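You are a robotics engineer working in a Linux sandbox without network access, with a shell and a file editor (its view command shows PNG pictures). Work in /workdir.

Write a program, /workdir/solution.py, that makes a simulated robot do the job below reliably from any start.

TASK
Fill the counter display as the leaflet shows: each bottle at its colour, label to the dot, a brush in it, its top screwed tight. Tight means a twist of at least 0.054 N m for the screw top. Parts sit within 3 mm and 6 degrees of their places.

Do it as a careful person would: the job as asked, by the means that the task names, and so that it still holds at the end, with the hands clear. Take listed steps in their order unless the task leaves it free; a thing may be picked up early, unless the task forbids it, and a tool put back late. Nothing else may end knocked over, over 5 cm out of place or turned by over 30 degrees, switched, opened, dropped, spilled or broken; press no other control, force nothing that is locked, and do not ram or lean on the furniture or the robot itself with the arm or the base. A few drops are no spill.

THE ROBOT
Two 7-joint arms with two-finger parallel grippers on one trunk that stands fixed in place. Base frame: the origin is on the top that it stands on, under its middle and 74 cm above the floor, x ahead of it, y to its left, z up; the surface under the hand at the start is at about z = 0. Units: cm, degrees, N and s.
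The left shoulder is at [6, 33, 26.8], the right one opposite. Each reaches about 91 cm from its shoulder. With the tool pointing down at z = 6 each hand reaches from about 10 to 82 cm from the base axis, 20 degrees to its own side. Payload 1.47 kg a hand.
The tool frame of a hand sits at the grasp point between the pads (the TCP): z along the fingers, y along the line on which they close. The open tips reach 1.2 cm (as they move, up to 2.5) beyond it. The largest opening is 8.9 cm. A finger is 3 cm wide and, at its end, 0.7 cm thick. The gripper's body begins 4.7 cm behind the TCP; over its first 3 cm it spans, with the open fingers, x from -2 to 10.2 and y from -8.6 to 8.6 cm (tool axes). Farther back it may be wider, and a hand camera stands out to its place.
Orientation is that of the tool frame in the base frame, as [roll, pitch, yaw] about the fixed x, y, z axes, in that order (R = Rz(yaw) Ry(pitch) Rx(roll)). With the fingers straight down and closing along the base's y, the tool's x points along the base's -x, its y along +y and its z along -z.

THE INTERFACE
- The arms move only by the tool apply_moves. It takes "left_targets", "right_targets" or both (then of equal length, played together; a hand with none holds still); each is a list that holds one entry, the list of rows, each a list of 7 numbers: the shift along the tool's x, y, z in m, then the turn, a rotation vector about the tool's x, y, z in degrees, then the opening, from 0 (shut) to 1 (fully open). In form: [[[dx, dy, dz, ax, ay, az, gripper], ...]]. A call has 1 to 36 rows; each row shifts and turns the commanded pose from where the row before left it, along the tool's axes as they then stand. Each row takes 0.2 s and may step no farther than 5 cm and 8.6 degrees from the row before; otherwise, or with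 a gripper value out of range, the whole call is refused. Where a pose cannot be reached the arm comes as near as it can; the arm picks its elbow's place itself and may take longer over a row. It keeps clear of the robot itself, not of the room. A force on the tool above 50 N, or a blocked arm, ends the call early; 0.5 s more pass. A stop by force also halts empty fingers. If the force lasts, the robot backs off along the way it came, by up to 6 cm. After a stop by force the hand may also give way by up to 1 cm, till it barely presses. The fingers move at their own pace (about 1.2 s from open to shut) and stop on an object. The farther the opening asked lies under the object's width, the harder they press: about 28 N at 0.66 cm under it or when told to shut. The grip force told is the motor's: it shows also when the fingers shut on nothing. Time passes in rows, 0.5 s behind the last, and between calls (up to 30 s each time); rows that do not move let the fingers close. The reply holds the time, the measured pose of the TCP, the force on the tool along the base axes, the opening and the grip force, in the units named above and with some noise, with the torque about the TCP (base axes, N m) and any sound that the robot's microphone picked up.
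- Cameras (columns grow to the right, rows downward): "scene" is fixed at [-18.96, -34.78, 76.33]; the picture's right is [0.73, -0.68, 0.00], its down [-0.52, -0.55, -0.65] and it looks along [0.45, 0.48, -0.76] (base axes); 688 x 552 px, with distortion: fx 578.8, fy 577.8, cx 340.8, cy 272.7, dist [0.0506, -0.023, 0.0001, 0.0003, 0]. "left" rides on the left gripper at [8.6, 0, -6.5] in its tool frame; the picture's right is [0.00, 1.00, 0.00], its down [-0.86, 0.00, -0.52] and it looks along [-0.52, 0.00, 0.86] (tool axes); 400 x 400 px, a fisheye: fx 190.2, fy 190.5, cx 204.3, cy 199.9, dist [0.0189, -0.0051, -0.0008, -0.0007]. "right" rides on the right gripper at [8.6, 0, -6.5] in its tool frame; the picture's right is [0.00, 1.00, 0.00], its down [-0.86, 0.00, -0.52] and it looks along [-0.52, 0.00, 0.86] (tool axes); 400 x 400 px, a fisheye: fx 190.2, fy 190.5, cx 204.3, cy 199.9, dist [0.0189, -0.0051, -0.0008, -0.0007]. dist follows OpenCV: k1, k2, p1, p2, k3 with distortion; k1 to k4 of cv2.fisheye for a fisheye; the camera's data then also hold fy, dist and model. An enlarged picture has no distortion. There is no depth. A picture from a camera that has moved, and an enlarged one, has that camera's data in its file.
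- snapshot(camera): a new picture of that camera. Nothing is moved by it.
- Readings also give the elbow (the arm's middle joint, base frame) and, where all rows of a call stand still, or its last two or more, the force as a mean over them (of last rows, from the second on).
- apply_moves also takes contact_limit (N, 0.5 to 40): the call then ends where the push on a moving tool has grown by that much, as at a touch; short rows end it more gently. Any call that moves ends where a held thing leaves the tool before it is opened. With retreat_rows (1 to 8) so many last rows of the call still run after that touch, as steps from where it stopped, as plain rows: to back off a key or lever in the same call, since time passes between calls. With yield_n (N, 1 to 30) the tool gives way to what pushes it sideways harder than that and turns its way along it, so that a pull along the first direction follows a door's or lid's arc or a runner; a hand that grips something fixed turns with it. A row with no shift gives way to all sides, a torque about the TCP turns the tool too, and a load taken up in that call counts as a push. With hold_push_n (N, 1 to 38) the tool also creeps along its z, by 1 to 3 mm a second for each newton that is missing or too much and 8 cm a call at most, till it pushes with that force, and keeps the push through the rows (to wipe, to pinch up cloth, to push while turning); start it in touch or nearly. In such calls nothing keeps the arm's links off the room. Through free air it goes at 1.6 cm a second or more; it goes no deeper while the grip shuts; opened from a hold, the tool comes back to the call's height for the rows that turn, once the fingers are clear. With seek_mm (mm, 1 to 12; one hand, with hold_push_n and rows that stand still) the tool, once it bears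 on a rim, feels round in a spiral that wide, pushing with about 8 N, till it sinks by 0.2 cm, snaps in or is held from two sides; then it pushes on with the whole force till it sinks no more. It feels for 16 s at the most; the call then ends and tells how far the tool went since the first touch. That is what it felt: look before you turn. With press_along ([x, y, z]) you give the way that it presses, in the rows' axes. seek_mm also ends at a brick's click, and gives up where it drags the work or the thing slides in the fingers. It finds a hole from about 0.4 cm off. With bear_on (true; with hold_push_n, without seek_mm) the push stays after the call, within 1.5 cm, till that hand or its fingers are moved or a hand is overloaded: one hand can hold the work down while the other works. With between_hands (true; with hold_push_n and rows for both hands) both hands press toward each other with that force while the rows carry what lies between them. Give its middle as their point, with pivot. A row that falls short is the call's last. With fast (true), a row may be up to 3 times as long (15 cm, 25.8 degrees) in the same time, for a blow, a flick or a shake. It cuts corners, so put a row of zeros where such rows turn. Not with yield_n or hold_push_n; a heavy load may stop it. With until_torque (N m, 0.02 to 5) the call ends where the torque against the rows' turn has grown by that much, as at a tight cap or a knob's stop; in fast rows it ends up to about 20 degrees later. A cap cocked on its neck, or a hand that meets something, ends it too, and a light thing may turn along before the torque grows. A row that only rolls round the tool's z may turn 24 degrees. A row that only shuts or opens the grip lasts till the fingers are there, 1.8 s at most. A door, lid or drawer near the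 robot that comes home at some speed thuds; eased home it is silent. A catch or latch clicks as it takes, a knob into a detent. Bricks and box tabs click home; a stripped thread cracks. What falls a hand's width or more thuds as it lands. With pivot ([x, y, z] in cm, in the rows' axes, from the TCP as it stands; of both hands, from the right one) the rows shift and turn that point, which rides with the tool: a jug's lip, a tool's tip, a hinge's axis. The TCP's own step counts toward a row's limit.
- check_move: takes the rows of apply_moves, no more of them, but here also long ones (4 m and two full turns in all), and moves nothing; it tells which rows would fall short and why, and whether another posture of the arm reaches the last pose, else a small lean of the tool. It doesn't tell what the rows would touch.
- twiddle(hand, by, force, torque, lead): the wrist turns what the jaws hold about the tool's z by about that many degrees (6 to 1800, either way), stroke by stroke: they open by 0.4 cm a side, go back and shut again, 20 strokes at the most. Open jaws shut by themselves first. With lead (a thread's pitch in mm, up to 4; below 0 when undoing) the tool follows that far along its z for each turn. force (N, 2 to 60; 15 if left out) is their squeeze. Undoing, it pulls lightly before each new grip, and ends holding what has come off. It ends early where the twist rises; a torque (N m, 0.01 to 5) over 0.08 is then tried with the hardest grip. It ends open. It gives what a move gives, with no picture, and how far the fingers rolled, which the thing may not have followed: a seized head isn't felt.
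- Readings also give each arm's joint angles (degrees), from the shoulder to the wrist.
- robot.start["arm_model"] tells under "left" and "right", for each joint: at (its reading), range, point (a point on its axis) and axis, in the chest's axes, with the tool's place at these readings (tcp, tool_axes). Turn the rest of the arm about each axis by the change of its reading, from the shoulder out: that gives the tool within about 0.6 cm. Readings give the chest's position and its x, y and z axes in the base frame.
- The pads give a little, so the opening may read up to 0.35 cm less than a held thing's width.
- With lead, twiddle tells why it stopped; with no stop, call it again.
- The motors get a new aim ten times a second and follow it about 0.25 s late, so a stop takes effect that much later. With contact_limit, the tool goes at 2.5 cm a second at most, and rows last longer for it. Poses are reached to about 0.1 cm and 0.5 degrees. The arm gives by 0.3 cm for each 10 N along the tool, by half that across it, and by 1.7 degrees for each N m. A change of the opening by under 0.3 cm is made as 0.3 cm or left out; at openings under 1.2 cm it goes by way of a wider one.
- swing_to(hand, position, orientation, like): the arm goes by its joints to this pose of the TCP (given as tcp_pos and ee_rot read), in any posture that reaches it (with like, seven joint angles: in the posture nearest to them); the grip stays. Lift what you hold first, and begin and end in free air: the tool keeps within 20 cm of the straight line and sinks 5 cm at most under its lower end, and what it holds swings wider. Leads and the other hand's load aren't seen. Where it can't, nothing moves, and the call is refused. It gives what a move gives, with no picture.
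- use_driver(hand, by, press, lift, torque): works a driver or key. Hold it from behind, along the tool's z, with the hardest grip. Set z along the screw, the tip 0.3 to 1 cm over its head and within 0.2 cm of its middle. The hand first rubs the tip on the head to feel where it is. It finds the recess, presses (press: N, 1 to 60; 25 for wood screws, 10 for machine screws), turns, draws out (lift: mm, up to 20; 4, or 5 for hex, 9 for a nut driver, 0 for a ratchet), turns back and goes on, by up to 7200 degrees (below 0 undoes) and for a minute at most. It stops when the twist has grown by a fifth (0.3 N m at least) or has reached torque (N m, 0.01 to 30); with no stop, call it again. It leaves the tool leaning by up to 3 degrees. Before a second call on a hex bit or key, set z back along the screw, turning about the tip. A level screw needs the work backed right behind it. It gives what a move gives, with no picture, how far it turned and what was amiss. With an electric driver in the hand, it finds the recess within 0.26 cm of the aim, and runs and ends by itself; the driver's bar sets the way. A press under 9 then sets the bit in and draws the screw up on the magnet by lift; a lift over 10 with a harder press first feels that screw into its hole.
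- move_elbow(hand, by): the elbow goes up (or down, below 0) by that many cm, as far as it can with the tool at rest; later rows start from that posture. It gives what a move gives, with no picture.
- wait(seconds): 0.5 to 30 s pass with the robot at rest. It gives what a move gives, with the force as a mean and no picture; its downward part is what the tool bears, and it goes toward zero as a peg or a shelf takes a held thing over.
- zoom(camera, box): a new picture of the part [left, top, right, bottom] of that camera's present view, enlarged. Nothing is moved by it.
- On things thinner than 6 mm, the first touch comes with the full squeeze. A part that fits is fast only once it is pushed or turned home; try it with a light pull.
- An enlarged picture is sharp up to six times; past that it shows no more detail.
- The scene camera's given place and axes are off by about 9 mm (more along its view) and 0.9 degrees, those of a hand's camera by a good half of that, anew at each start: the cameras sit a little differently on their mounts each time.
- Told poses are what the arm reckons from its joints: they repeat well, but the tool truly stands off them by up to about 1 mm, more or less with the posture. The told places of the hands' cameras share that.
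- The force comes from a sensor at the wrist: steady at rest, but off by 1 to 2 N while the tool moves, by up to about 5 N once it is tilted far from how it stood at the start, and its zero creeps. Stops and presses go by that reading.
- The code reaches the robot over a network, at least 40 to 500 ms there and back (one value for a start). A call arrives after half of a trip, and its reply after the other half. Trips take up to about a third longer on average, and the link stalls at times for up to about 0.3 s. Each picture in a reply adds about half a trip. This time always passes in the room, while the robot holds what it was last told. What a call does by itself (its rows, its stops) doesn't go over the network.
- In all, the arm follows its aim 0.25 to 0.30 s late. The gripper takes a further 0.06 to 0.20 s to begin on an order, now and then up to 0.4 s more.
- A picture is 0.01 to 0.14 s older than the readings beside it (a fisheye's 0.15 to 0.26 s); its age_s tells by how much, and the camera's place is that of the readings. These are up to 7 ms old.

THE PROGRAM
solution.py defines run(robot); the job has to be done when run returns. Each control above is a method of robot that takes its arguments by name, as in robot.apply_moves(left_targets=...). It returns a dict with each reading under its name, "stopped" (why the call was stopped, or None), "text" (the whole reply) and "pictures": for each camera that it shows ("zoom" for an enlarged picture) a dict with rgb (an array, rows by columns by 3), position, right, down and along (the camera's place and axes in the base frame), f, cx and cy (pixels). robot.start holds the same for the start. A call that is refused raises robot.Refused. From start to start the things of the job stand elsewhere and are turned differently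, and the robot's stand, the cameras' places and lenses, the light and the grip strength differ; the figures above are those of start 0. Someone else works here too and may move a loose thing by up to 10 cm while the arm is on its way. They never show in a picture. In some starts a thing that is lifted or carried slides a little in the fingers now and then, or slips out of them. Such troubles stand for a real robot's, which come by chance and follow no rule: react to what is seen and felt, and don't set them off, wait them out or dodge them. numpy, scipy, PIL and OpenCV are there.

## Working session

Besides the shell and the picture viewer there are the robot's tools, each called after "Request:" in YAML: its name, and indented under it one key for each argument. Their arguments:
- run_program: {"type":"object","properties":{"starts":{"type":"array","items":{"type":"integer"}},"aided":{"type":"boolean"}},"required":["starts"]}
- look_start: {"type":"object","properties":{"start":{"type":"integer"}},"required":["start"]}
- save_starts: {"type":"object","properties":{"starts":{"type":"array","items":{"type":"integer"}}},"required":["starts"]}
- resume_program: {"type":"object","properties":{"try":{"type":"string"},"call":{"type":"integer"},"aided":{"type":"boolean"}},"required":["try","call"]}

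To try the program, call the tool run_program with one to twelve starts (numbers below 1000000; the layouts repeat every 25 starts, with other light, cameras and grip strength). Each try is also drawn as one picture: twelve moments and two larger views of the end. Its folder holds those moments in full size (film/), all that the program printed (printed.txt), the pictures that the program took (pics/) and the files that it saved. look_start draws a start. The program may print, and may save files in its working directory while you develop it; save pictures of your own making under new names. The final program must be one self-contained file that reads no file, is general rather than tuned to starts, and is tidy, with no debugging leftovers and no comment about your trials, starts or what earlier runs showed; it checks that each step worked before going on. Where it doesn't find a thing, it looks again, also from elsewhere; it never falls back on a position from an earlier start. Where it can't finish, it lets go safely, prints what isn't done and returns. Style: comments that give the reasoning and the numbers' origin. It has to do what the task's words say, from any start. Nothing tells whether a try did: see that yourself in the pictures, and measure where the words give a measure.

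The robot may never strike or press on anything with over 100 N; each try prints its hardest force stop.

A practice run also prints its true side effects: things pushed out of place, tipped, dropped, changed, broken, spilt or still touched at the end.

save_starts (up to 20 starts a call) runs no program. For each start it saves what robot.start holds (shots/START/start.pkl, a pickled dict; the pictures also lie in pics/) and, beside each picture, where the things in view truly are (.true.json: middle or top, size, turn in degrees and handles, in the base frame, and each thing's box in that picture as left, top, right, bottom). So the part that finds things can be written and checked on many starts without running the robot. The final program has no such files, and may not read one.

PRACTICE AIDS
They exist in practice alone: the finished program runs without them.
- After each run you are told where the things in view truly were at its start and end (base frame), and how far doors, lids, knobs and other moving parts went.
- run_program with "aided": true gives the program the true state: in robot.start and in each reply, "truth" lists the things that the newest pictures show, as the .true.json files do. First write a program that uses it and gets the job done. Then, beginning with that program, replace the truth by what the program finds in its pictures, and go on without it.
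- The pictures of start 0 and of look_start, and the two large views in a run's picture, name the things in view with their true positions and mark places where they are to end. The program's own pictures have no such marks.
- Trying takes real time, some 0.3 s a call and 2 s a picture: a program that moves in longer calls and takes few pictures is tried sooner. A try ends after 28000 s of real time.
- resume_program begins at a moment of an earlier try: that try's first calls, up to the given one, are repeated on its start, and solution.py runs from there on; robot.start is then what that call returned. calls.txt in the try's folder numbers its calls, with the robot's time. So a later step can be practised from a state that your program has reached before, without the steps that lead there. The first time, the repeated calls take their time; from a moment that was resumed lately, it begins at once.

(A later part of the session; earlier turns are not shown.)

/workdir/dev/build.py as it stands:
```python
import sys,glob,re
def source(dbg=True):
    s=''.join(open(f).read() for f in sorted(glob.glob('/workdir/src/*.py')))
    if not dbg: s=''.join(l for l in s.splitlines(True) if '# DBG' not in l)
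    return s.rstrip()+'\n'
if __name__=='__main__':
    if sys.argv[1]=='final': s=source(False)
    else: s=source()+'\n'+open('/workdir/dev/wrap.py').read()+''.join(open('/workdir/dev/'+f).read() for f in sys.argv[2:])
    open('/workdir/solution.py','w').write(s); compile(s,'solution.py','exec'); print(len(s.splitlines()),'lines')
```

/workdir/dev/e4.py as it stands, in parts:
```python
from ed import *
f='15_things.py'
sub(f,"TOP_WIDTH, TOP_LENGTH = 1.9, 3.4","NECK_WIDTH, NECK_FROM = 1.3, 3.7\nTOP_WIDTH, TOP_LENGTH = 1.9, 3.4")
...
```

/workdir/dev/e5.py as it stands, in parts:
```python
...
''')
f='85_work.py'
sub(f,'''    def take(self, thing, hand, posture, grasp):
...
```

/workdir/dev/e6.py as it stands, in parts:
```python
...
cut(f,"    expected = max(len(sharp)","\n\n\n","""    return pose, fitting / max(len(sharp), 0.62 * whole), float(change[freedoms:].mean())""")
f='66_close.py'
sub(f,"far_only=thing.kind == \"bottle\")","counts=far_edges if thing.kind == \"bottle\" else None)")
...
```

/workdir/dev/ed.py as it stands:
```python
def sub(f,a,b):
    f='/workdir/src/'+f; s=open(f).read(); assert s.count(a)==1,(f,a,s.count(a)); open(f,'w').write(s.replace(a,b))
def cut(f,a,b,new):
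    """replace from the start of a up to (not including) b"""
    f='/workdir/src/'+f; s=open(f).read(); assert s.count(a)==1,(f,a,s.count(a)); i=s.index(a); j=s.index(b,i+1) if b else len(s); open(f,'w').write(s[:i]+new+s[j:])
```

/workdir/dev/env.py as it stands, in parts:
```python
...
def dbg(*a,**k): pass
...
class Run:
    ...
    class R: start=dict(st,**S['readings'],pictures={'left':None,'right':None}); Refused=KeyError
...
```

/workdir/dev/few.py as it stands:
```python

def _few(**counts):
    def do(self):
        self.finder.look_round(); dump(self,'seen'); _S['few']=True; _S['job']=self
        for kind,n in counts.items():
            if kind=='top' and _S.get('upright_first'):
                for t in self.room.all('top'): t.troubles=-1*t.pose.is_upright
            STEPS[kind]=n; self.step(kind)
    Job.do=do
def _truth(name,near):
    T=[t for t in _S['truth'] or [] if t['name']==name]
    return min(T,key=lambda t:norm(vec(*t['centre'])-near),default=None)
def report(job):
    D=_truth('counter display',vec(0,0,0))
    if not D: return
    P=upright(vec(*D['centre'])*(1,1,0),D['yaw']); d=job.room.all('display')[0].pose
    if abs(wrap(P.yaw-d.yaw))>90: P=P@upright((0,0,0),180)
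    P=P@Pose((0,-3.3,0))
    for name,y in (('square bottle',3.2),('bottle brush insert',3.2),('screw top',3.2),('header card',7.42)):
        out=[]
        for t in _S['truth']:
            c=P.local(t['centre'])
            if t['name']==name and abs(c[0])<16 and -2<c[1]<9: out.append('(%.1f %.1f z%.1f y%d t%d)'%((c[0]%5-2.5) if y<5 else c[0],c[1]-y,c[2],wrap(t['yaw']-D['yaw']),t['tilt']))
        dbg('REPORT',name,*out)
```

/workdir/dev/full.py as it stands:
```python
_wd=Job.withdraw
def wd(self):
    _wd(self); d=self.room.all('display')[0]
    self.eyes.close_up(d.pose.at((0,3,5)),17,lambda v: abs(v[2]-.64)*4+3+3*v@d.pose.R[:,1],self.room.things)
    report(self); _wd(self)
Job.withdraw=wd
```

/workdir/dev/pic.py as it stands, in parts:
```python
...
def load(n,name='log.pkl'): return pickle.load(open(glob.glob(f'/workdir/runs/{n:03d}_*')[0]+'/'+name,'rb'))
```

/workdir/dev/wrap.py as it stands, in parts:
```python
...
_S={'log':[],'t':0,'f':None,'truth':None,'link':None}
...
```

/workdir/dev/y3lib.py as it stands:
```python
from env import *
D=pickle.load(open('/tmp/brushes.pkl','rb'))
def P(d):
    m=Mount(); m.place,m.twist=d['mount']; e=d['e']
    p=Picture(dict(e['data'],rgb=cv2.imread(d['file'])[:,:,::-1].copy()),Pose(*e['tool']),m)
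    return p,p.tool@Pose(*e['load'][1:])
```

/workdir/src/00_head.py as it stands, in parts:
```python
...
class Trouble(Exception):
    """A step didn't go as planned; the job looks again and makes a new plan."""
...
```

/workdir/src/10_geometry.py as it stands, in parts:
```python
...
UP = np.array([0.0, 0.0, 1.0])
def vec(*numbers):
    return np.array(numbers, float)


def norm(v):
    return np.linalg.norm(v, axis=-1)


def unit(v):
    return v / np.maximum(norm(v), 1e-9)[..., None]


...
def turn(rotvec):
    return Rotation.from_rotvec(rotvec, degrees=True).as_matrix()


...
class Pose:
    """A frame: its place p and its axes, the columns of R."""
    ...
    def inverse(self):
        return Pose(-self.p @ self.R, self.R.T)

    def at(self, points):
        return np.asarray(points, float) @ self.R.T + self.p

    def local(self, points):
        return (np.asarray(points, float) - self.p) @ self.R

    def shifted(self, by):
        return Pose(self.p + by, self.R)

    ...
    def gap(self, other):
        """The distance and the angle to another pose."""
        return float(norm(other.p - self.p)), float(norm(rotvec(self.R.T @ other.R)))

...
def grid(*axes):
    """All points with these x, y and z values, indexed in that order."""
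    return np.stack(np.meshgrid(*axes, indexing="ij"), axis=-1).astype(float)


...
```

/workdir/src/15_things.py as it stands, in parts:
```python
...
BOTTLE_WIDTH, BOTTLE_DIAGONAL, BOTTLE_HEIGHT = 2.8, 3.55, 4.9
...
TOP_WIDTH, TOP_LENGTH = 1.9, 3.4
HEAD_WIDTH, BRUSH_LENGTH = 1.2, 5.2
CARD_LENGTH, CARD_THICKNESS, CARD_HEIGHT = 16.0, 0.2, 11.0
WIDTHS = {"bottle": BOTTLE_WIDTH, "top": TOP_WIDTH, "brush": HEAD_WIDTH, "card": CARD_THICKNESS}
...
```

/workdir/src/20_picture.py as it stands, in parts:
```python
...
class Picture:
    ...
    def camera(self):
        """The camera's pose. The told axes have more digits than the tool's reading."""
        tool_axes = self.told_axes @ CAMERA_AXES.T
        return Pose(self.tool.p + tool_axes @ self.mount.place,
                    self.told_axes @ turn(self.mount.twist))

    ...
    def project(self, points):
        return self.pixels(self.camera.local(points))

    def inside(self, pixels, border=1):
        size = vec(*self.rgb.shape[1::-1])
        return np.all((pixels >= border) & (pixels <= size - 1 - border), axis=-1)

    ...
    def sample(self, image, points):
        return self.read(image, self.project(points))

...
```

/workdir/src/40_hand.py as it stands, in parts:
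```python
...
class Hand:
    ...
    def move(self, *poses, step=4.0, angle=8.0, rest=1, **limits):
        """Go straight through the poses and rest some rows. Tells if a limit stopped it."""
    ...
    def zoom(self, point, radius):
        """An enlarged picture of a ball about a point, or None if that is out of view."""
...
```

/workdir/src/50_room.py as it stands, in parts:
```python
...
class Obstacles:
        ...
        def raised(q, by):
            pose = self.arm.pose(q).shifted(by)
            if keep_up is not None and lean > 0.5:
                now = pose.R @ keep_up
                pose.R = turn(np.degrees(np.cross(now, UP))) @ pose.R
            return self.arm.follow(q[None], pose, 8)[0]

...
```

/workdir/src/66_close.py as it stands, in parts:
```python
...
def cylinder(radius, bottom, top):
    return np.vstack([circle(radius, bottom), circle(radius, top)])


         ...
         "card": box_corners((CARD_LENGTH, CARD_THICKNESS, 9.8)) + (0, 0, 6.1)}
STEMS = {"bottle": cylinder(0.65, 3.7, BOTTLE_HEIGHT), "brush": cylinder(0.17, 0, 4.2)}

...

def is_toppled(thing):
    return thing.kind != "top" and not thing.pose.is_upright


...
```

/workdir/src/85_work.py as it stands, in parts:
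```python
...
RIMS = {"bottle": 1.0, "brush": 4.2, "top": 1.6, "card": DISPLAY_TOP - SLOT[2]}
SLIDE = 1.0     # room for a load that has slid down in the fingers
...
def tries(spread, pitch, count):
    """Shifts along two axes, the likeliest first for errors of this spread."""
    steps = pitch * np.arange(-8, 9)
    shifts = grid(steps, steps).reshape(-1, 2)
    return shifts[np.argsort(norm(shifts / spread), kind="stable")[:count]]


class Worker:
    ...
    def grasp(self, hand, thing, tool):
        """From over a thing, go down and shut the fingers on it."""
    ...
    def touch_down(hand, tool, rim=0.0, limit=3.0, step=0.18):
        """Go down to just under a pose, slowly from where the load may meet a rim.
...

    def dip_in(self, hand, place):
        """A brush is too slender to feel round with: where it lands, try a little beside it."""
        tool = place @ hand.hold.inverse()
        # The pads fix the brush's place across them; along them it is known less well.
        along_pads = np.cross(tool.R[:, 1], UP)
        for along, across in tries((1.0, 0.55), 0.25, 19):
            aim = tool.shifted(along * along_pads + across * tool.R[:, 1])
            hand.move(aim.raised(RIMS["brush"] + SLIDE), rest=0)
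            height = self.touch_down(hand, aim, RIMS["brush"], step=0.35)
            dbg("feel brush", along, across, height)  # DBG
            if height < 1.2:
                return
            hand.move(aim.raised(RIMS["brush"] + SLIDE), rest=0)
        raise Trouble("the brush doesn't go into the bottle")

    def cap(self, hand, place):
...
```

```bash
cd /workdir/dev; cat ../src/50_room.py
```

```text
# ======================================================================================
# The room, and ways through it
# ======================================================================================

# The robot's own fixed parts: the post with its plate, pole and head, and for each arm
# a flange, a column and the plugs behind it.
POLE = Pose((0, 0, 11), rot("y", -16.7))
FIXTURES = [(Pose((0, 0, 2)), (10, 10, 4), 5), (Pose((0, 0, 6)), (8, 8, 5), 4),
            (Pose((-2, 0, 9.3)), (18, 5.6, 3.6), 0), (POLE @ Pose((0, 0, 35)), (3.4, 3.4, 72), 1.7),
            (Pose((-20, 0, 81)), (16, 16, 12), 0)]
for _y in (-33, 33):
    FIXTURES += [(Pose((6, _y, 0.5)), (12.7, 12.7, 1.0), 6.35),
                 (Pose((6, _y, 8)), (9.4, 9.4, 16), 4.7), (Pose((-1, _y, 3)), (7, 5, 4), 1)]

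# The balls (x, y, z, radius) round the post and the columns that the robot won't enter.
GUARDED = vec((0, 0, 3.4, 4.6), (0, 0, 8.2, 2.7),
              *[(*POLE.at((0, 0, z)), 1.4) for z in range(0, 60, 3)],
              *[(6 + x, y, z, radius) for y in (-33, 33) for x, z, radius
                in ((1.6, 6.4, 6.5), (-2.5, 6.4, 6.6), (1.6, 14.2, 5.3), (-0.8, 13.3, 6.2))])

# The air to leave round each part. The links get most: the robot picks its elbow's place.
FINGER_AIR, BODY_AIR, LINK_AIR, WALL_AIR = 0.1, 0.5, 2.0, 1.5
# The guards are known to about SURE_AIR; where nothing else goes, the robot is asked for less.
ROBOT_AIR, SURE_AIR = -0.4, 0.6
TRAVEL_AIR = 1.5    # added on the way from one place to another
SWING_AIR = 1.5     # a swing strays from the planned way, as the robot picks its own posture
HIGHEST_THING = 12.0
# Away from its work a hand stays over the height of a bottle, as one may have been moved.
TRAVEL_FLOOR = 5.2
# The leaflet's stand and two wooden risers stand along the far side of the table.
FURNITURE_FROM, FURNITURE_HEIGHT, RISER_HEIGHT = 40.0, 28.0, 12.0
FAR_SIDE, NEAR_SIDE = 66.0, -38.0   # a wall stands behind them; the robot's back is unseen


class Furniture:
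    """All the space on the far side that no picture has seen through.

    A line of sight is free as far as the table, a known thing or the top of a riser.
    """

    def __init__(self):
        self.corner = vec(FURNITURE_FROM - 12, -110, 0.5)
        self.cells = self.corner + grid(*map(np.arange, (62, 221, FURNITURE_HEIGHT + 12)))
        self.unseen = ((self.cells[..., 0] >= FURNITURE_FROM)
                       & (self.cells[..., 2] < FURNITURE_HEIGHT))
        self.carve([], [])

    def carve(self, pictures, things):
        for picture in pictures:
            camera = picture.camera
            depth = cv2.erode(picture.bare, np.ones((2, 2))) * 1000
            for pose, size, _ in (box for thing in things for box in thing.boxes()):
                if pose.p[0] > FURNITURE_FROM - 15:
                    behind = np.float32(norm(pose.p - camera.p) + max(size) / 2 + 1)
                    depth = np.maximum(depth, behind * picture.cover(pose, vec(*size) + 1.4))
            cells = self.cells[self.unseen]
            free_to = picture.sample(cv2.erode(depth, np.ones((2, 2))), cells)
            before_wood = picture.sample(picture.wood, cells) > 0.9
            over_riser = before_wood & (cells[:, 2] > RISER_HEIGHT + 1)
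            self.unseen[self.unseen] = (free_to < norm(cells - camera.p)) & ~over_riser
        # Small clouds in the air are only where the hands stood in the way of each view.
        parts, _ = ndimage.label(ndimage.binary_opening(self.unseen, np.ones((2, 2, 1))))
        filled = (parts > 0) & (np.bincount(parts.ravel())[parts] > 1000)
        self.field = ndimage.distance_transform_edt(~filled) - 0.8

    def distance(self, points):
        cells = np.moveaxis(points - self.corner, -1, 0)
        return ndimage.map_coordinates(self.field, cells, order=1, mode="nearest")


class Room:
    """What is known to be in the hands' way."""

    def __init__(self, hands):
        self.hands, self.things = hands, []
        # Nothing is assumed about the room beyond the part of the top that was seen.
        self.sides = [-52.0, 52.0]
        self.furniture = Furniture()

    def all(self, kind):
        return [thing for thing in self.things if thing.kind == kind]

    def shift(self, thing, pose):
        """Note a thing's new pose; what sits in it goes along."""
        for rider in self.things:
            if rider.base is thing:
                rider.pose = pose @ thing.pose.inverse() @ rider.pose
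        thing.pose = pose

    def ground(self, point):
        """The place under a point: on the table, or on the top of a block."""
        for block in self.things:
            pose, size, _ = block.boxes()[0]
            if block.kind in BLOCKS and within(pose.local(point), 0, vec(*size[:2]) / 2):
                return vec(point[0], point[1], size[2])
        return point * (1, 1, 0)

    def other(self, hand):
        return next(other for other in self.hands if other is not hand)

    def parking(self, hand, work):
        """A posture out of the other hand's way: the arm stands up over its base.

        The shoulder is broad, so it turns its narrow side to work that is close by.
        """
        to_work = hand.arm.mirror @ (work - hand.arm.shoulder)
        posture = vec(0, -25, 0, 55, 0, 35, 0)
        parked = np.abs(hand.posture - posture)[1:].max() < 20
        posture[0] = hand.posture[0] if parked else np.clip(hand.posture[0], -90, 90)
        if norm(to_work[:2]) < 28:
            narrow = np.clip(heading(to_work), -170, 170)
            if not parked or abs(narrow - posture[0]) > 12:
                posture[0] = narrow
        return hand.posture if parked and posture[0] == hand.posture[0] else posture

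    def distance(self, points, solids, floor):
        """From points to a floor, the walls, the furniture and the given solids."""
        x, y, z = np.moveaxis(points, -1, 0)
        d = np.min([y - self.sides[0], self.sides[1] - y, x - NEAR_SIDE, FAR_SIDE - x], axis=0)
        d = np.min([d - WALL_AIR, z - floor, self.furniture.distance(points)], axis=0)
        if not self.things:     # before the table is mapped, things may stand anywhere
            d = np.minimum(d, z - HIGHEST_THING)
        low = z < HIGHEST_THING + 10
        if solids is not None and low.any():
            d[low] = np.minimum(d[low], solids.distance(points[low]))
        return d


class Obstacles:
    """The room as one arm meets it, with the other arm in a given posture."""

    fixtures = Solids(FIXTURES)

    def __init__(self, room, hand, other_posture, skip=()):
        self.room, self.hand, self.arm = room, hand, hand.arm
        self.floor, self.robot_air = 0.0, ROBOT_AIR
        boxes = [box for thing in room.things if thing not in skip and thing is not hand.load
                 for box in thing.boxes()]
        self.solids = Solids(boxes) if boxes else None
        other = room.other(hand)
        tcp, R, links = other.arm.forward(other_posture[None])
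        balls = hand_balls(FULL_OPENING)[FINGER_BALLS // 2 - 5:]
        if other.load is not None and other.load not in skip:
            balls = with_load(balls, other.load.kind, other.hold)
        self.other = np.vstack([np.c_[links[0], BALLS[:, 3] + GUARD],
                                np.c_[Pose(tcp[0], R[0]).at(balls[:, :3]), balls[:, 3] + 2.0]])
        self.guarded = np.vstack([GUARDED, self.other])

    def widened(self, robot_air, floor=0.0):
        wider = copy.copy(self)
        wider.floor, wider.robot_air = floor, robot_air
        return wider

    def for_swings(self, more_air=0.0):
        return self.widened(SWING_AIR + more_air, TRAVEL_FLOOR)

    @staticmethod
    def between(points, radii, others, other_radii):
        square = (np.sum(points ** 2, axis=-1)[..., None] - 2 * points @ others.swapaxes(-1, -2)
                  + np.sum(others ** 2, axis=-1)[..., None, :])
        return (np.sqrt(np.abs(square)) - radii[:, None] - other_radii).min(axis=(-1, -2))

    def airs_of(self, points, radii, guards, air):
        """For each set of balls, the spare air in the room and toward the robot's guards."""
        room = np.minimum(self.room.distance(points, self.solids, self.floor) - air,
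                          self.fixtures.distance(points) - np.minimum(air, BODY_AIR))
        return ((room - radii).min(axis=-1),
                self.between(points, radii + guards, self.guarded[:, :3], self.guarded[:, 3]))

    def hand_airs(self, tcp, R, balls):
        points = tcp[:, None] + balls[:, :3] @ R.swapaxes(1, 2)
        air = np.full(len(balls), BODY_AIR)
        air[:FINGER_BALLS] = FINGER_AIR
        return (*self.airs_of(points, balls[:, 3], balls[:, 4], air), points)

    def arm_airs(self, q, balls):
        tcp, R, links = self.arm.forward(q)
        *airs, points = self.hand_airs(tcp, R, balls)
        moving, thick = BALL_LINK >= 3, BALLS[:, 3] + GUARD
        room, robot = np.minimum(
            airs, self.airs_of(links[:, moving], BALLS[moving, 3], GUARD, LINK_AIR))
        robot = np.minimum(robot, self.between(links[:, ~moving], thick[~moving],
                                               self.other[:, :3], self.other[:, 3]))
        ends = [(points, balls[:, 3] + balls[:, 4], 4),
                (links[:, BALL_LINK == 6], thick[BALL_LINK == 6], 3),
                (links[:, BALL_LINK == 5], thick[BALL_LINK == 5], 1)]
        for middles, radii, last_link in ends:
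            inner = BALL_LINK <= last_link
            robot = np.minimum(robot, self.between(middles, radii, links[:, inner], thick[inner]))
        return room, robot

    def arm_spare(self, q, balls):
        """The spare air in each posture; below zero, something is too close."""
        room, robot = self.arm_airs(q, balls)
        return np.minimum(room, 2 * (robot - self.robot_air))

    def sees(self, posture, camera, target):
        """Whether the line of sight passes everything, this arm included."""
        line = np.linspace(target + UP * 0.5, camera, 40)[:-8]
        width = np.full(len(line), 0.4)
        links = self.arm.forward(posture[None])[2][0]
        blocks = [self.fixtures.distance(line).min() - 0.4,
                  self.between(line, width, self.other[:, :3], self.other[:, 3] - GUARD),
                  self.between(line, width, links, BALLS[:, 3])]
        if self.solids is not None:
            blocks.append(self.solids.distance(line).min() - 0.4)
        return min(blocks) > 0

    def dots_in_sight(self, display, tool, balls):
        """How many of the display's dots the hand's camera would see well from a pose."""
        camera = Pose(tool.at(CAMERA_PLACE), tool.R @ CAMERA_AXES)
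        dots = display.at(DOTS)
        ways = unit(dots - camera.p)
        dots = dots[(ways @ camera.R[:, 2] > 0.62) & (ways[:, 2] < -0.5)]
        if not len(dots):
            return 0
        ends = dots[:, None] + circle(DOT_RADIUS + 0.15, 0.1, 6)
        lines = np.linspace(ends, camera.p, 40, axis=2)[:, :, 1:-7].reshape(len(dots), -1, 3)
        past_hand = self.between(lines, np.full(lines.shape[1], 0.1), tool.at(balls[:, :3]),
                                 balls[:, 3])
        return int(np.sum((past_hand > 0) & (self.solids.distance(lines).min(axis=1) > 0)))

    def way_out(self, posture, balls, more_air=0.0):
        """The nearest posture, in a straight line from this one, that has room for a swing."""
        wider = self.for_swings(more_air)
        if wider.arm_spare(posture[None], balls)[0] >= 0:
            return posture
        start = self.arm.pose(posture)
        least = min(0.0, self.arm_spare(posture[None], balls)[0] - 0.05)
        ways = vec(UP, *[unit(level(yaw) + UP * rise)
                         for rise in (1, 0) for yaw in range(0, 360, 30)])
        q = np.tile(posture, (len(ways), 1))
        for distance in range(2, 21, 2):
            reached = self.arm.follow(q, Pose(start.p + distance * ways, start.R))
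            fine = (self.arm.slack(reached) > 1) & (np.abs(reached - q).max(axis=1) < 20)
            q, ways = reached[fine], ways[fine]
            fine = self.arm_spare(q, balls) >= least if len(q) else []
            q, ways = q[fine], ways[fine]
            if not len(q):
                return None
            spare = wider.arm_spare(q, balls)
            if spare.max() >= 0:
                return q[spare.argmax()]
        return None

    def postures(self, poses, balls, count=1):
        """The best postures that lead straight through the poses, as (cost, first, last)."""
        path = along_path(poses, 0.8, 20.0)     # a corner may pass between the fingers' balls
        room, robot, _ = self.hand_airs(np.array([pose.p for pose in path]),
                                        np.array([pose.R for pose in path]), balls)
        if room.min() < 0 or robot.min() < ROBOT_AIR:
            return []
        first = self.arm.inverse(poses[0])
        first = first[self.arm.slack(first) > 3]
        # An upright elbow (third and fifth joint near zero) keeps the arm over the things
        # and clear of the post; a straight wrist or arm makes the joints race, and a wrist
        # that is bent backward has a long way back.
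        cost = (np.abs(first[:, [2, 4]]).sum(axis=1) / 120 + np.abs(first[:, 0]) / 400
                + np.maximum(np.abs(first[:, 2]) - 55, 0) / 40
                + np.abs(first - self.hand.posture).max(axis=1) / 500
                + np.clip(25 - first[:, 5], 0, 25) / 10
                + np.maximum(50 - first[:, 3], 0) / 10)
        for failed in self.hand.failed_postures:
            distance, turned = self.arm.pose(failed).gap(poses[0])
            cost += (5 * np.maximum(1 - np.abs(first - failed).max(axis=1) / 40, 0)
                     + 2 * (distance < HOVER + 1 and turned < 10))
        alive, q = np.arange(len(first)), first
        least = np.tile(vec(1.5, SWING_AIR + 0.5), (len(first), 1))
        path = along_path(poses, 3.0, 20.0)
        for pose in path:
            if not len(alive):
                return []
            reached = self.arm.follow(q, pose)
            fine = (self.arm.slack(reached) > 2) & (np.abs(reached - q).max(axis=1) < 30)
            alive, q = alive[fine], reached[fine]
            if len(alive):
                least[alive] = np.minimum(least[alive], np.transpose(self.arm_airs(q, balls)))
                cost[alive] += np.maximum(10 - self.arm.slack(q), 0) / (10 * len(path))
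                fine = np.all(least[alive] >= (0, ROBOT_AIR), axis=1)
                alive, q = alive[fine], q[fine]
        cost = (cost[alive] + (vec(1.5, SWING_AIR + 0.5) - least[alive]) @ (0.8, 1.0)
                + 3 * np.maximum(SURE_AIR - least[alive, 1], 0))
        best = ((cost[i], first[alive[i]], q[i]) for i in np.argsort(cost)[:count + 1])
        return list(itertools.islice((ends for ends in best if all(
            self.way_out(end, balls) is not None for end in ends[1:len(poses) + 1])), count))

    def free_roll(self, posture, way):
        """How many degrees the tool can turn about a top, one way (1) or the other (-1)."""
        start, q = self.arm.pose(posture), [posture]
        for angle in range(15, 346, 15):
            pose = Pose(start.p, rot("z", -way * angle) @ start.R)
            reached = self.arm.follow(q[-1][None], pose)[0]
            if self.arm.slack(reached) < 1.5 or np.abs(reached - q[-1]).max() > 25:
                break
            q.append(reached)
        balls = hand_balls(TOP_WIDTH + LET_GO["top"])
        spare = self.widened(SURE_AIR).arm_spare(np.array(q), balls)
        return 15 * (np.argmin(np.append(spare >= min(0, spare[0] - 0.05), False)) - 1)

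    def route(self, goal, balls, keep_up, seed):
        """Postures that lead from the present one to the goal by straight joint moves.

        keep_up is a direction in the tool frame that has to stay about upright.
        """
        start = self.hand.posture
        ends = np.array([start, goal])
        end_places, end_axes, _ = self.arm.forward(ends)
        end_spares = self.arm_spare(ends, balls) - 0.1
        # The wrist can't change over to its other side (the sixth joint's sign) without a lean.
        lean = 0.9 if start[5] * goal[5] > 0 and seed < 2 else 0.35
        if keep_up is not None:
            lean = min(lean, (end_axes @ keep_up)[:, 2].min() - 0.05)

        def is_free(a, b):
            q = np.linspace(a, b, int(np.abs(b - a)[:6].max() / 2 + abs(b - a)[6] / 6) + 3)
            tcp, R, _ = self.arm.forward(q)
            if keep_up is not None and (R @ keep_up)[:, 2].min() < lean:
                return False
            # Near either end the way can't be roomier than that end itself.
            gain = 0.1 + 0.1 * np.maximum(-end_spares, 0)
            need = (end_spares + gain * norm(tcp[:, None] - end_places)).min(axis=1)
            need = np.minimum(need, TRAVEL_AIR if seed < 2 else 0.3)
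            return all((self.arm_spare(q[part], balls) >= need[part]).all()
                       for part in (np.s_[::5], np.s_[:]))

        def raised(q, by):
            pose = self.arm.pose(q).shifted(by)
            if keep_up is not None and lean > 0.5:
                now = pose.R @ keep_up
                pose.R = turn(np.degrees(np.cross(now, UP))) @ pose.R
            return self.arm.follow(q[None], pose, 8)[0]

        if is_free(start, goal):
            return [goal]
        # Two trees grow from the ends: first just upward, then by turns from a twig and toward
        # a place between the ends, ever more at random.
        random = np.random.default_rng(seed)
        trees = [[[start]], [[goal]]]
        for attempt in range(1200):
            smaller = min(trees, key=len)
            if attempt < 8:
                via = raised(ends[attempt % 2], UP * (5, 10, 16, 24)[attempt // 2])
            elif attempt % 2 and attempt > 60:
                twig = smaller[random.integers(len(smaller))][-1]
                via = raised(twig + random.normal(0, 15, 7), random.normal(2 * UP, 3))
            else:
                spread = min(attempt / 2, 50)
                via = start + random.uniform(-0.1, 1.1) * (goal - start)
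                via = raised(via + random.normal(0, spread, 7), UP * random.uniform(0, 15))
            if self.arm.slack(via) < 3 or self.arm_spare(via[None], balls)[0] < 0:
                continue
            links = [next((branch for branch in sorted(tree, key=lambda b: (
                len(b) * 15 + norm(b[-1] - via)))[:3] if is_free(branch[-1], via)), None)
                for tree in trees]
            if all(links):
                way = links[0] + [via] + links[1][::-1]
                for i in range(len(way) - 2, 0, -1):
                    if is_free(way[i - 1], way[i + 1]):
                        del way[i]
                return way[1:]
            for tree, branch in zip(trees, links):
                if branch:
                    tree.append(branch + [via])
        return None


def ranked(options, solve, usual=0.5):
    """Solutions in the order of their whole cost, solving no more options than needed.

    options are (cost, option); solve(option) gives None or (further cost, solution). An
    option that is still unsolved is taken to have the usual further cost.
    """
    solved = []
    for index, (cost, option) in enumerate(sorted(options, key=lambda pair: pair[0])[:1500]):
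        while solved and solved[0][0] < cost + usual:
            yield heapq.heappop(solved)[2]
        answer = solve(option)
        if answer is not None:
            heapq.heappush(solved, (cost + answer[0], index, answer[1]))
    yield from (solution for _, _, solution in sorted(solved))


class Mover:
    """Takes a hand to a posture, after the other arm has got out of the way."""

    def __init__(self, room):
        self.room, self.working = room, None

    def obstacles(self, hand, work=None, skip=()):
        """With the other arm as it stands, or as it will be parked for work at this place."""
        other = self.room.other(hand)
        posture = other.posture if work is None else self.room.parking(other, work)
        return Obstacles(self.room, hand, posture, skip)

    @staticmethod
    def balls(hand):
        balls = hand_balls(hand.asked if hand.load is None else hand.opening)
        return balls if hand.load is None else with_load(balls, hand.load.kind, hand.hold)

    def travel(self, hand, goal, pose=None):
        """Swing to a posture; out of a cramped place and into one, go in a straight line."""
        obstacles, balls = self.obstacles(hand), self.balls(hand)
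        pose = pose or hand.arm.pose(goal)
        is_open_bottle = hand.load is not None and hand.load.kind == "bottle"
        for attempt in range(4):
            more_air = (0.0, 1.5, 0.0, 3.0)[attempt]
            out, entry = (obstacles.way_out(q, balls, more_air) for q in (hand.posture, goal))
            if out is not None and np.any(out != hand.posture):
                by = hand.arm.pose(out).p - hand.arm.pose(hand.posture).p
                hand.move(hand.aim.shifted(by), rest=0)
            way = obstacles.for_swings(more_air).route(
                goal if entry is None else entry, balls,
                hand.hold.R[:, 2] if is_open_bottle else None, attempt)
            try:
                for posture in self.short_swings(hand, way or []):
                    self.swing(hand, posture, pose if np.all(posture == goal) else None)
            except Refusal:
                continue
            if way is not None:
                if np.any(way[-1] != goal):
                    hand.move(pose, rest=0)
                return
        hand.failed_postures.append(goal)
        raise Trouble(f"there is no free way for the {hand.side} arm")

    def swing(self, hand, posture, pose, halvings=2):
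        """What the robot refuses in one swing, it often does in two."""
        try:
            hand.swing(posture, pose)
        except Refusal:
            if not halvings or np.abs(posture - hand.posture).max() < 10:
                raise
            self.swing(hand, (hand.posture + posture) / 2, None, halvings - 1)
            self.swing(hand, posture, pose, halvings - 1)
        if np.abs(posture - hand.posture).max() > 35:
            dbg("OTHER POSTURE", posture, hand.posture)  # DBG
            raise Refusal("the robot chose another posture, from which the way isn't checked")

    @staticmethod
    def short_swings(hand, way):
        """The way in swings so short that the robot takes them instead of finding its own."""
        for a, b in zip([hand.posture] + way, way):
            for count in itertools.count(1):
                q = np.linspace(a, b, 4 * count + 1)
                tcp = hand.arm.forward(q)[0]
                bulge = tcp[2::4] - (tcp[:-1:4] + tcp[4::4]) / 2
                if norm(bulge).max() < 8 and bulge[:, 2].min() > -2:
                    break
            yield from (*q[4:-1:4], b)

    def park(self, hand, work):
        posture = self.room.parking(hand, work)
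        if np.abs(posture - hand.posture).max() < 1:
            return None
        q = np.linspace(np.append(hand.posture[0], posture[1:]), posture, 12)
        if self.obstacles(hand).for_swings().arm_spare(q, self.balls(hand)).min() >= 0:
            with contextlib.suppress(Trouble):
                return self.travel(hand, posture)
        self.stand_back(self.room.other(hand))
        return self.travel(hand, posture)

    def stand_back(self, hand):
        """Take a hand to its own side, so that the other shoulder has room to turn."""
        obstacles = self.obstacles(hand)
        for yaw in (0, 45, -45, 90, -90, 180):
            pose = Pose((32, 0.6 * hand.arm.shoulder[1], 26), rot("z", yaw) @ hand.aim.R)
            for _, posture, _ in obstacles.postures([pose], self.balls(hand)):
                return self.travel(hand, posture, pose)
        return None

    def go(self, hand, posture, pose, work):
        self.park(self.room.other(hand), work)
        self.working = hand
        self.travel(hand, posture, pose)

    def cost_of(self, hand):
        """Changing hands takes time."""
        return 0.0 if hand is self.working else 0.8
```

```bash
cd /workdir/dev; cat > /tmp/e.py <<'EOF'
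from ed import *
sub('15_things.py',"HEAD_WIDTH, BRUSH_LENGTH = 1.2, 5.2\n","HEAD_WIDTH, BRUSH_LENGTH, STEM_RADIUS, BRISTLES = 1.2, 5.2, 0.17, 1.15\n")
sub('66_close.py','''STEMS = {"bottle": cylinder(0.65, 3.7, BOTTLE_HEIGHT), "brush": cylinder(0.17, 0, 4.2)}''','''STEMS = {"bottle": cylinder(0.65, 3.7, BOTTLE_HEIGHT), "brush": cylinder(STEM_RADIUS, 0, 4.2)}''')
sub('66_close.py','''def is_toppled(thing):''','''def locate_held_brush(picture, hold):
    """A brush's pose in the tool frame, as it may have tilted about its head.

    Its stem is an even grey, unlike what is beside it, and ends in black bristles.
    """
    pose, head = picture.tool @ hold, UP * (BRUSH_LENGTH - 0.5)
    eye = pose.local(picture.camera.p)
    # Within 20 degrees of its axis the head hides the stem; past 65 a tilt hardly shows.
    slant = norm(eye[:2]) / (eye[2] - BRISTLES)
    if not 0.36 < slant < 2.1:
        return hold
    ways = vec(np.cross(hold.R[1], UP), hold.R[1])      # along the pads, and across them
    shifts = 0.04 * grid(np.arange(-60, 61), np.arange(-20, 21)).reshape(-1, 2)
    axes = unit(head - UP * BRISTLES - shifts @ ways)
    sideways = unit(np.cross(axes, eye - head))
    ends = head - (head[2] - BRISTLES) * axes + STEM_RADIUS * np.cross(sideways, axes)

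    def colours(heights, offsets):
        return picture.sample(picture.logs, pose.at(
            ends[:, None, None] + axes[:, None, None] * vec(*heights)[:, None, None]
            + sideways[:, None, None] * vec(*offsets)[:, None]))

    stem, beside = (colours(np.arange(0.12, 2.2, 0.25), offsets)
                    for offsets in ((-0.1, 0, 0.1), (-0.26, 0.26)))
    bristles = colours((-0.15, -0.3, -0.5), (-0.08, 0, 0.08))
    step = np.minimum(stem[:, :3].min(axis=(1, 2, 3)) - bristles.max(axis=(1, 2, 3)), 0.8)
    flanks = np.minimum(np.abs(beside - stem[:, :, ::2]).max(axis=3), 0.3)
    uneven = np.abs(stem - np.median(stem, axis=1, keepdims=True)).max(axis=3)
    scores = (step + 2 * flanks.mean(axis=(1, 2))
              - np.mean(2 * uneven + np.ptp(stem, axis=3), axis=(1, 2)))
    scores[~picture.inside(picture.project(pose.at(ends - 0.6 * axes)), 8)] = 0
    if scores.max() < 0.7:      # a stem scores 0.8 or more
        return hold
    best = (scores > scores.max() - 0.08) & (norm(shifts - shifts[scores.argmax()]) < 0.3)
    along, across = shifts[best].mean(axis=0)
    dbg("held brush", scores.max(), along, across, slant)  # DBG
    # A slide in the fingers looks like a tilt along the pads; 0.25 cm of it is allowed for.
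    shift = vec(along * (abs(along) > 0.25 * slant), across) @ ways
    tilt = turn(np.degrees(np.cross(shift, UP)) / (head[2] - BRISTLES))
    return hold @ Pose(head - tilt @ head, tilt)


def is_toppled(thing):''')
EOF
python3 /tmp/e.py; python3 build.py dev few.py full.py; cat > y7.py <<'EOF'
from y3lib import *
import env
from multiprocessing import Pool
out=[]
def grab(*a): out.append(a)
locate_held_brush.__globals__['dbg']=grab
def one(k):
    d=D[k]; p,pose=P(d); hold=Pose(*d['e']['load'][1:]); ax=hold.R[:,2]
    lean=round(np.degrees(np.arctan2(ax[0],-ax[2])))
    out.clear(); h=locate_held_brush(p,hold)
    if not out: return (lean,0,0,0,0,0,0,0)
    _,s,al,ac,sl=out[0]
    # now pretend that the brush was taken to be askew
    rng=np.random.default_rng(k); head=UP*4.7
    t=turn(rng.uniform(-22,22)*hold.R[1]+rng.uniform(-6,6)*np.cross(hold.R[1],UP))
    h2=locate_held_brush(p,hold@Pose(head-t@head,t))
    return (lean,1,s,al,ac,*(h2.p-h.p)[:2],len(out))
with Pool(2) as pool: R=np.array(pool.map(one,range(len(D))),float)
for l in np.unique(R[:,0]):
    m=(R[:,0]==l)&(R[:,1]==1); m2=m&(R[:,7]==2)
    print(l,(R[:,0]==l).sum(),m.sum(),m2.sum())
    if m.sum(): print('   score',np.percentile(R[m,2],(0,5,50)),'along',np.percentile(R[m,3],(0,5,50,95,100)),'across',np.percentile(R[m,4],(0,5,50,95,100)))
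    if m2.sum(): print('   recovered dx',np.percentile(R[m2,5],(0,5,50,95,100)),'dy',np.percentile(R[m2,6],(0,5,50,95,100)))
EOF
python3 y7.py
```

```text
3198 linesTraceback (most recent call last):
  File "/tmp/e.py", line 1, in <module>
    from ed import *
ModuleNotFoundError: No module named 'ed'
Traceback (most recent call last):
  File "/workdir/dev/y7.py", line 6, in <module>
    locate_held_brush.__globals__['dbg']=grab
    ^^^^^^^^^^^^^^^^^
NameError: name 'locate_held_brush' is not defined
```

```bash
cd /workdir/dev; cp /tmp/e.py e_.py; python3 e_.py; python3 build.py dev few.py full.py; python3 y7.py
```

```text
3240 lines
-84.0 6 0 0
-58.0 3 0 0
-45.0 2 0 0
-30.0 19 8 5
   score [0.95 0.96 1.1 ] along [0.06 0.08 0.2  0.32 0.36] across [-0.06  0.02  0.22  0.28  0.28]
   recovered dx [-0.23 -0.22 -0.1  -0.06 -0.06] dy [-0.03 -0.03 -0.01  0.02  0.02]
-15.0 108 108 108
   score [0.8  0.98 1.17] along [-0.05  0.01  0.09  0.13  0.21] across [-0.14 -0.1   0.06  0.14  0.16]
   recovered dx [-0.34 -0.2  -0.11  0.02  0.23] dy [-0.05 -0.02 -0.    0.02  0.04]
0.0 322 322 308
   score [0.81 0.92 1.12] along [-0.15 -0.04  0.04  0.1   0.54] across [-0.14 -0.09  0.05  0.13  0.15]
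   recovered dx [-0.29 -0.18 -0.06  0.08  0.24] dy [-0.03 -0.02 -0.    0.02  0.04]
15.0 107 107 69
   score [0.9  1.08 1.17] along [-0.1  -0.04  0.02  0.08  0.1 ] across [-0.18 -0.1   0.02  0.15  0.16]
   recovered dx [-0.19 -0.13 -0.03  0.05  0.18] dy [-0.04 -0.02 -0.    0.02  0.03]
30.0 10 0 0
45.0 1 0 0
58.0 3 0 0
84.0 4 4 2
   score [0.72 0.73 0.96] along [-0.18 -0.15  0.03  0.11  0.12] across [0.   0.   0.01 0.08 0.09]
   recovered dx [-0.01 -0.01 -0.01 -0.   -0.  ] dy [-0.01 -0.01 -0.    0.    0.  ]
90.0 3 3 3
   score [1.06 1.07 1.11] along [0.03 0.04 0.11 0.14 0.15] across [0.04 0.04 0.04 0.06 0.06]
   recovered dx [0. 0. 0. 0. 0.] dy [-0.01 -0.01 -0.01  0.    0.  ]
```

```bash
cd /workdir/dev; cat > e_.py <<'EOF'
from ed import *
sub('15_things.py',"0.17, 1.15\n","0.17, 1.2\n")
cut('85_work.py','''    def dip_in(self, hand, place):''','''            hand.move(aim.raised(RIMS["brush"] + SLIDE), rest=0)
            height''','''    def dip_in(self, hand, place):
        """A brush is too slender to feel round with: where it lands, try a little beside it.

        The grip or a landing may have set it askew, so it is looked at before each try.
        """
        # Across the pads the brush's place is known better than along them.
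        for along, across in tries((1.0, 0.55), 0.25, 19):
            picture = hand.zoom((hand.pose @ hand.hold).at(2 * UP), 3.5)
            hand.hold = locate_held_brush(picture, hand.hold) if picture else hand.hold
            if hand.hold.gap(hand.grasp.inverse())[1] > 6:  # too far from the way that was planned
                hand.grasp = hand.hold.inverse()
                raise Trouble("the brush sits askew in the fingers")
            tool = place @ hand.hold.inverse()
            aim = tool.shifted(along * np.cross(tool.R[:, 1], UP) + across * tool.R[:, 1])
''')
EOF
python3 e_.py; sed -n '/def dip_in/,/def cap/p' ../src/85_work.py
cat > br.py <<'EOF'
# forced first misses of the brush, to try the recovery
_tries=tries
_S['nb']=0
_dip=Worker.dip_in
def _forced(self,hand,place):
    if not getattr(hand.load,'forced',False):
        hand.load.forced=True
        al,ac=[(0.7,0),(-0.7,0),(0,0.7),(0.55,0.55),(0.8,0),(-0.5,-0.55)][_S['nb']%6]; _S['nb']+=1
        tool = place @ hand.hold.inverse()
        aim = tool.shifted(al * np.cross(tool.R[:, 1], UP) + ac * tool.R[:, 1])
        hand.move(aim.raised(RIMS["brush"] + SLIDE), rest=0)
        height = self.touch_down(hand, aim, RIMS["brush"], step=0.35)
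        dbg("forced",al,ac,height)
        hand.move(aim.raised(RIMS["brush"] + SLIDE), rest=0)
    return _dip(self,hand,place)
Worker.dip_in=_forced
_few(bottle=6,brush=6)
EOF
python3 build.py dev few.py full.py br.py
```

```text
    def dip_in(self, hand, place):
        """A brush is too slender to feel round with: where it lands, try a little beside it.

        The grip or a landing may have set it askew, so it is looked at before each try.
        """
        # Across the pads the brush's place is known better than along them.
        for along, across in tries((1.0, 0.55), 0.25, 19):
            picture = hand.zoom((hand.pose @ hand.hold).at(2 * UP), 3.5)
            hand.hold = locate_held_brush(picture, hand.hold) if picture else hand.hold
            if hand.hold.gap(hand.grasp.inverse())[1] > 6:  # too far from the way that was planned
                hand.grasp = hand.hold.inverse()
                raise Trouble("the brush sits askew in the fingers")
            tool = place @ hand.hold.inverse()
            aim = tool.shifted(along * np.cross(tool.R[:, 1], UP) + across * tool.R[:, 1])
            hand.move(aim.raised(RIMS["brush"] + SLIDE), rest=0)
            height = self.touch_down(hand, aim, RIMS["brush"], step=0.35)
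            dbg("feel brush", along, across, height)  # DBG
            if height < 1.2:
                return
            hand.move(aim.raised(RIMS["brush"] + SLIDE), rest=0)
        raise Trouble("the brush doesn't go into the bottle")

    def cap(self, hand, place):
3264 lines
```

Request:
run_program:
  starts: [418,424,427]
  aided: true

```text
start 418: the program ran to its end; ended at 884 s after 569 calls; force stops 0; side effects: none; picture: runs/062_start418/film.png
truly, at the start (base frame, cm): counter display middle [21.3, -1.6, 1.1], turned -89.0 degrees; square bottle middle [9.5, 23.9, 2.5], turned -108.0 degrees; bottle brush insert middle [16.0, -25.7, 3.4], turned -74.0 degrees; square bottle middle [22.2, -41.2, 2.5], turned 70.0 degrees; bottle brush insert middle [17.0, -29.1, 3.4], turned -74.0 degrees; square bottle middle [27.3, 35.4, 2.5], turned 111.0 degrees; bottle brush insert middle [17.9, -32.5, 3.4], turned -74.0 degrees; square bottle middle [6.1, 16.9, 2.5], turned 146.0 degrees; bottle brush insert middle [19.9, -24.6, 3.4], turned -74.0 degrees; square bottle middle [40.8, 21.3, 2.5], turned -41.0 degrees; bottle brush insert middle [20.8, -28.0, 3.4], turned -74.0 degrees; square bottle middle [42.2, -31.8, 2.5], turned -167.0 degrees; bottle brush insert middle [21.8, -31.4, 3.4], turned -74.0 degrees; header card middle [33.2, -25.2, 6.1], turned -95.0 degrees; screw top middle [5.1, 10.7, 1.0], turned -173.0 degrees; screw top middle [13.8, 27.3, 1.7], turned -88.0 degrees
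truly, at the end (base frame, cm): counter display middle [21.3, -1.6, 1.1], turned -89.0 degrees; square bottle middle [21.0, 10.9, 3.7], turned -89.0 degrees; bottle brush insert middle [21.1, 5.9, 4.5], turned -26.0 degrees; square bottle middle [21.1, 5.9, 3.7], turned -89.0 degrees; bottle brush insert middle [21.4, -4.1, 4.5], turned 37.0 degrees; square bottle middle [21.3, 0.9, 3.7], turned -89.0 degrees; bottle brush insert middle [21.6, -14.0, 4.5], turned 30.0 degrees; square bottle middle [21.4, -4.1, 3.7], turned -89.0 degrees; bottle brush insert middle [21.0, 10.9, 4.5], turned 3.0 degrees; square bottle middle [21.4, -9.1, 3.7], turned -89.0 degrees; bottle brush insert middle [21.3, 0.9, 4.5], turned 35.0 degrees; square bottle middle [21.6, -14.1, 3.7], turned -89.0 degrees; bottle brush insert middle [21.5, -9.1, 4.5], turned 4.0 degrees; header card middle [33.2, -25.2, 6.1], turned -95.0 degrees; screw top middle [5.1, 10.7, 1.0], turned -173.0 degrees; screw top middle [13.8, 27.3, 1.7], turned -88.0 degrees
The display is filled.

start 424: the program ran to its end; ended at 885 s after 565 calls; force stops 0; side effects: none; picture: runs/062_start424/film.png
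truly, at the start (base frame, cm): counter display middle [22.7, -20.7, 1.1], turned -85.0 degrees; square bottle middle [12.8, 20.7, 2.5], turned 151.0 degrees; bottle brush insert middle [22.8, -44.8, 3.4], turned -105.0 degrees; square bottle middle [21.7, -62.1, 2.5], turned -115.0 degrees; bottle brush insert middle [21.8, -48.2, 3.4], turned -105.0 degrees; square bottle middle [41.2, 6.5, 2.5], turned 156.0 degrees; bottle brush insert middle [20.9, -51.6, 3.4], turned -105.0 degrees; square bottle middle [2.7, 9.9, 2.5], turned -109.0 degrees; bottle brush insert middle [26.6, -45.9, 3.4], turned -105.0 degrees; square bottle middle [31.8, 23.7, 2.5], turned 96.0 degrees; bottle brush insert middle [25.7, -49.3, 3.4], turned -105.0 degrees; square bottle middle [28.4, -63.8, 2.5], turned -4.0 degrees; bottle brush insert middle [24.8, -52.7, 3.4], turned -105.0 degrees; header card middle [38.4, -42.1, 6.1], turned -91.0 degrees; screw top middle [3.9, -8.2, 1.0], turned -38.0 degrees; screw top middle [8.8, -0.9, 1.7], turned -70.0 degrees
truly, at the end (base frame, cm): counter display middle [22.7, -20.7, 1.1], turned -85.0 degrees; square bottle middle [21.7, -8.2, 3.7], turned -85.0 degrees; bottle brush insert middle [21.7, -8.1, 4.5], turned -22.0 degrees; square bottle middle [22.1, -13.2, 3.7], turned -86.0 degrees; bottle brush insert middle [22.5, -18.1, 4.5], turned -82.0 degrees; square bottle middle [22.5, -18.2, 3.7], turned -85.0 degrees; bottle brush insert middle [23.3, -28.1, 4.5], turned -52.0 degrees; square bottle middle [22.9, -23.2, 3.7], turned -85.0 degrees; bottle brush insert middle [22.1, -13.2, 4.5], turned -84.0 degrees; square bottle middle [23.3, -28.2, 3.7], turned -85.0 degrees; bottle brush insert middle [22.9, -23.1, 4.5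], turned -50.0 degrees; square bottle middle [23.7, -33.1, 3.7], turned -85.0 degrees; bottle brush insert middle [23.8, -33.1, 4.5], turned -51.0 degrees; header card middle [38.4, -42.1, 6.1], turned -91.0 degrees; screw top middle [3.9, -8.2, 1.0], turned -38.0 degrees; screw top middle [8.8, -0.9, 1.7], turned -70.0 degrees
The display is filled.

start 427: the program ran to its end; ended at 752 s after 528 calls; force stops 0; side effects: none; picture: runs/062_start427/film.png
truly, at the start (base frame, cm): counter display middle [24.6, -21.0, 1.1], turned -89.0 degrees; square bottle middle [15.9, 20.7, 2.5], turned 162.0 degrees; bottle brush insert middle [14.4, -43.1, 3.4], turned -76.0 degrees; square bottle middle [7.1, -52.6, 2.5], turned -124.0 degrees; bottle brush insert middle [15.2, -46.5, 3.4], turned -76.0 degrees; square bottle middle [26.2, 15.1, 2.5], turned -7.0 degrees; bottle brush insert middle [16.0, -49.9, 3.4], turned -76.0 degrees; bottle brush insert middle [18.2, -42.1, 3.4], turned -76.0 degrees; square bottle middle [38.6, 12.0, 2.5], turned -97.0 degrees; bottle brush insert middle [19.1, -45.5, 3.4], turned -76.0 degrees; square bottle middle [27.5, -63.3, 2.5], turned -164.0 degrees; bottle brush insert middle [19.9, -48.9, 3.4], turned -76.0 degrees; header card middle [37.1, -44.3, 6.1], turned -86.0 degrees; screw top middle [19.5, 6.4, 1.0], turned 143.0 degrees; screw top middle [29.0, -0.7, 1.0], turned -50.0 degrees; screw top middle [36.8, 4.0, 1.0], turned -39.0 degrees
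truly, at the end (base frame, cm): counter display middle [24.6, -21.0, 1.1], turned -89.0 degrees; square bottle middle [24.5, -8.5, 3.7], turned -89.0 degrees; bottle brush insert middle [24.5, -13.5, 4.5], turned 31.0 degrees; square bottle middle [24.5, -13.5, 3.7], turned -89.0 degrees; bottle brush insert middle [24.7, -23.5, 4.5], turned 61.0 degrees; square bottle middle [24.5, -18.6, 3.7], turned -89.0 degrees; bottle brush insert middle [24.7, -33.5, 4.5], turned 1.0 degrees; square bottle middle [24.6, -23.5, 3.7], turned -89.0 degrees; bottle brush insert middle [24.5, -8.6, 4.5], turned 61.0 degrees; square bottle middle [24.7, -28.5, 3.7], turned -89.0 degrees; bottle brush insert middle [24.5, -18.6, 4.5], turned 60.0 degrees; square bottle middle [24.7, -33.5, 3.7], turned -89.0 degrees; bottle brush insert middle [24.7, -28.4, 4.5], turned 1.0 degrees; header card middle [37.1, -44.3, 6.1], turned -86.0 degrees; screw top middle [5.5, -10.0, 1.0], turned -164.0 degrees; screw top middle [19.5, 6.4, 1.0], turned 143.0 degrees
The display is filled.
```

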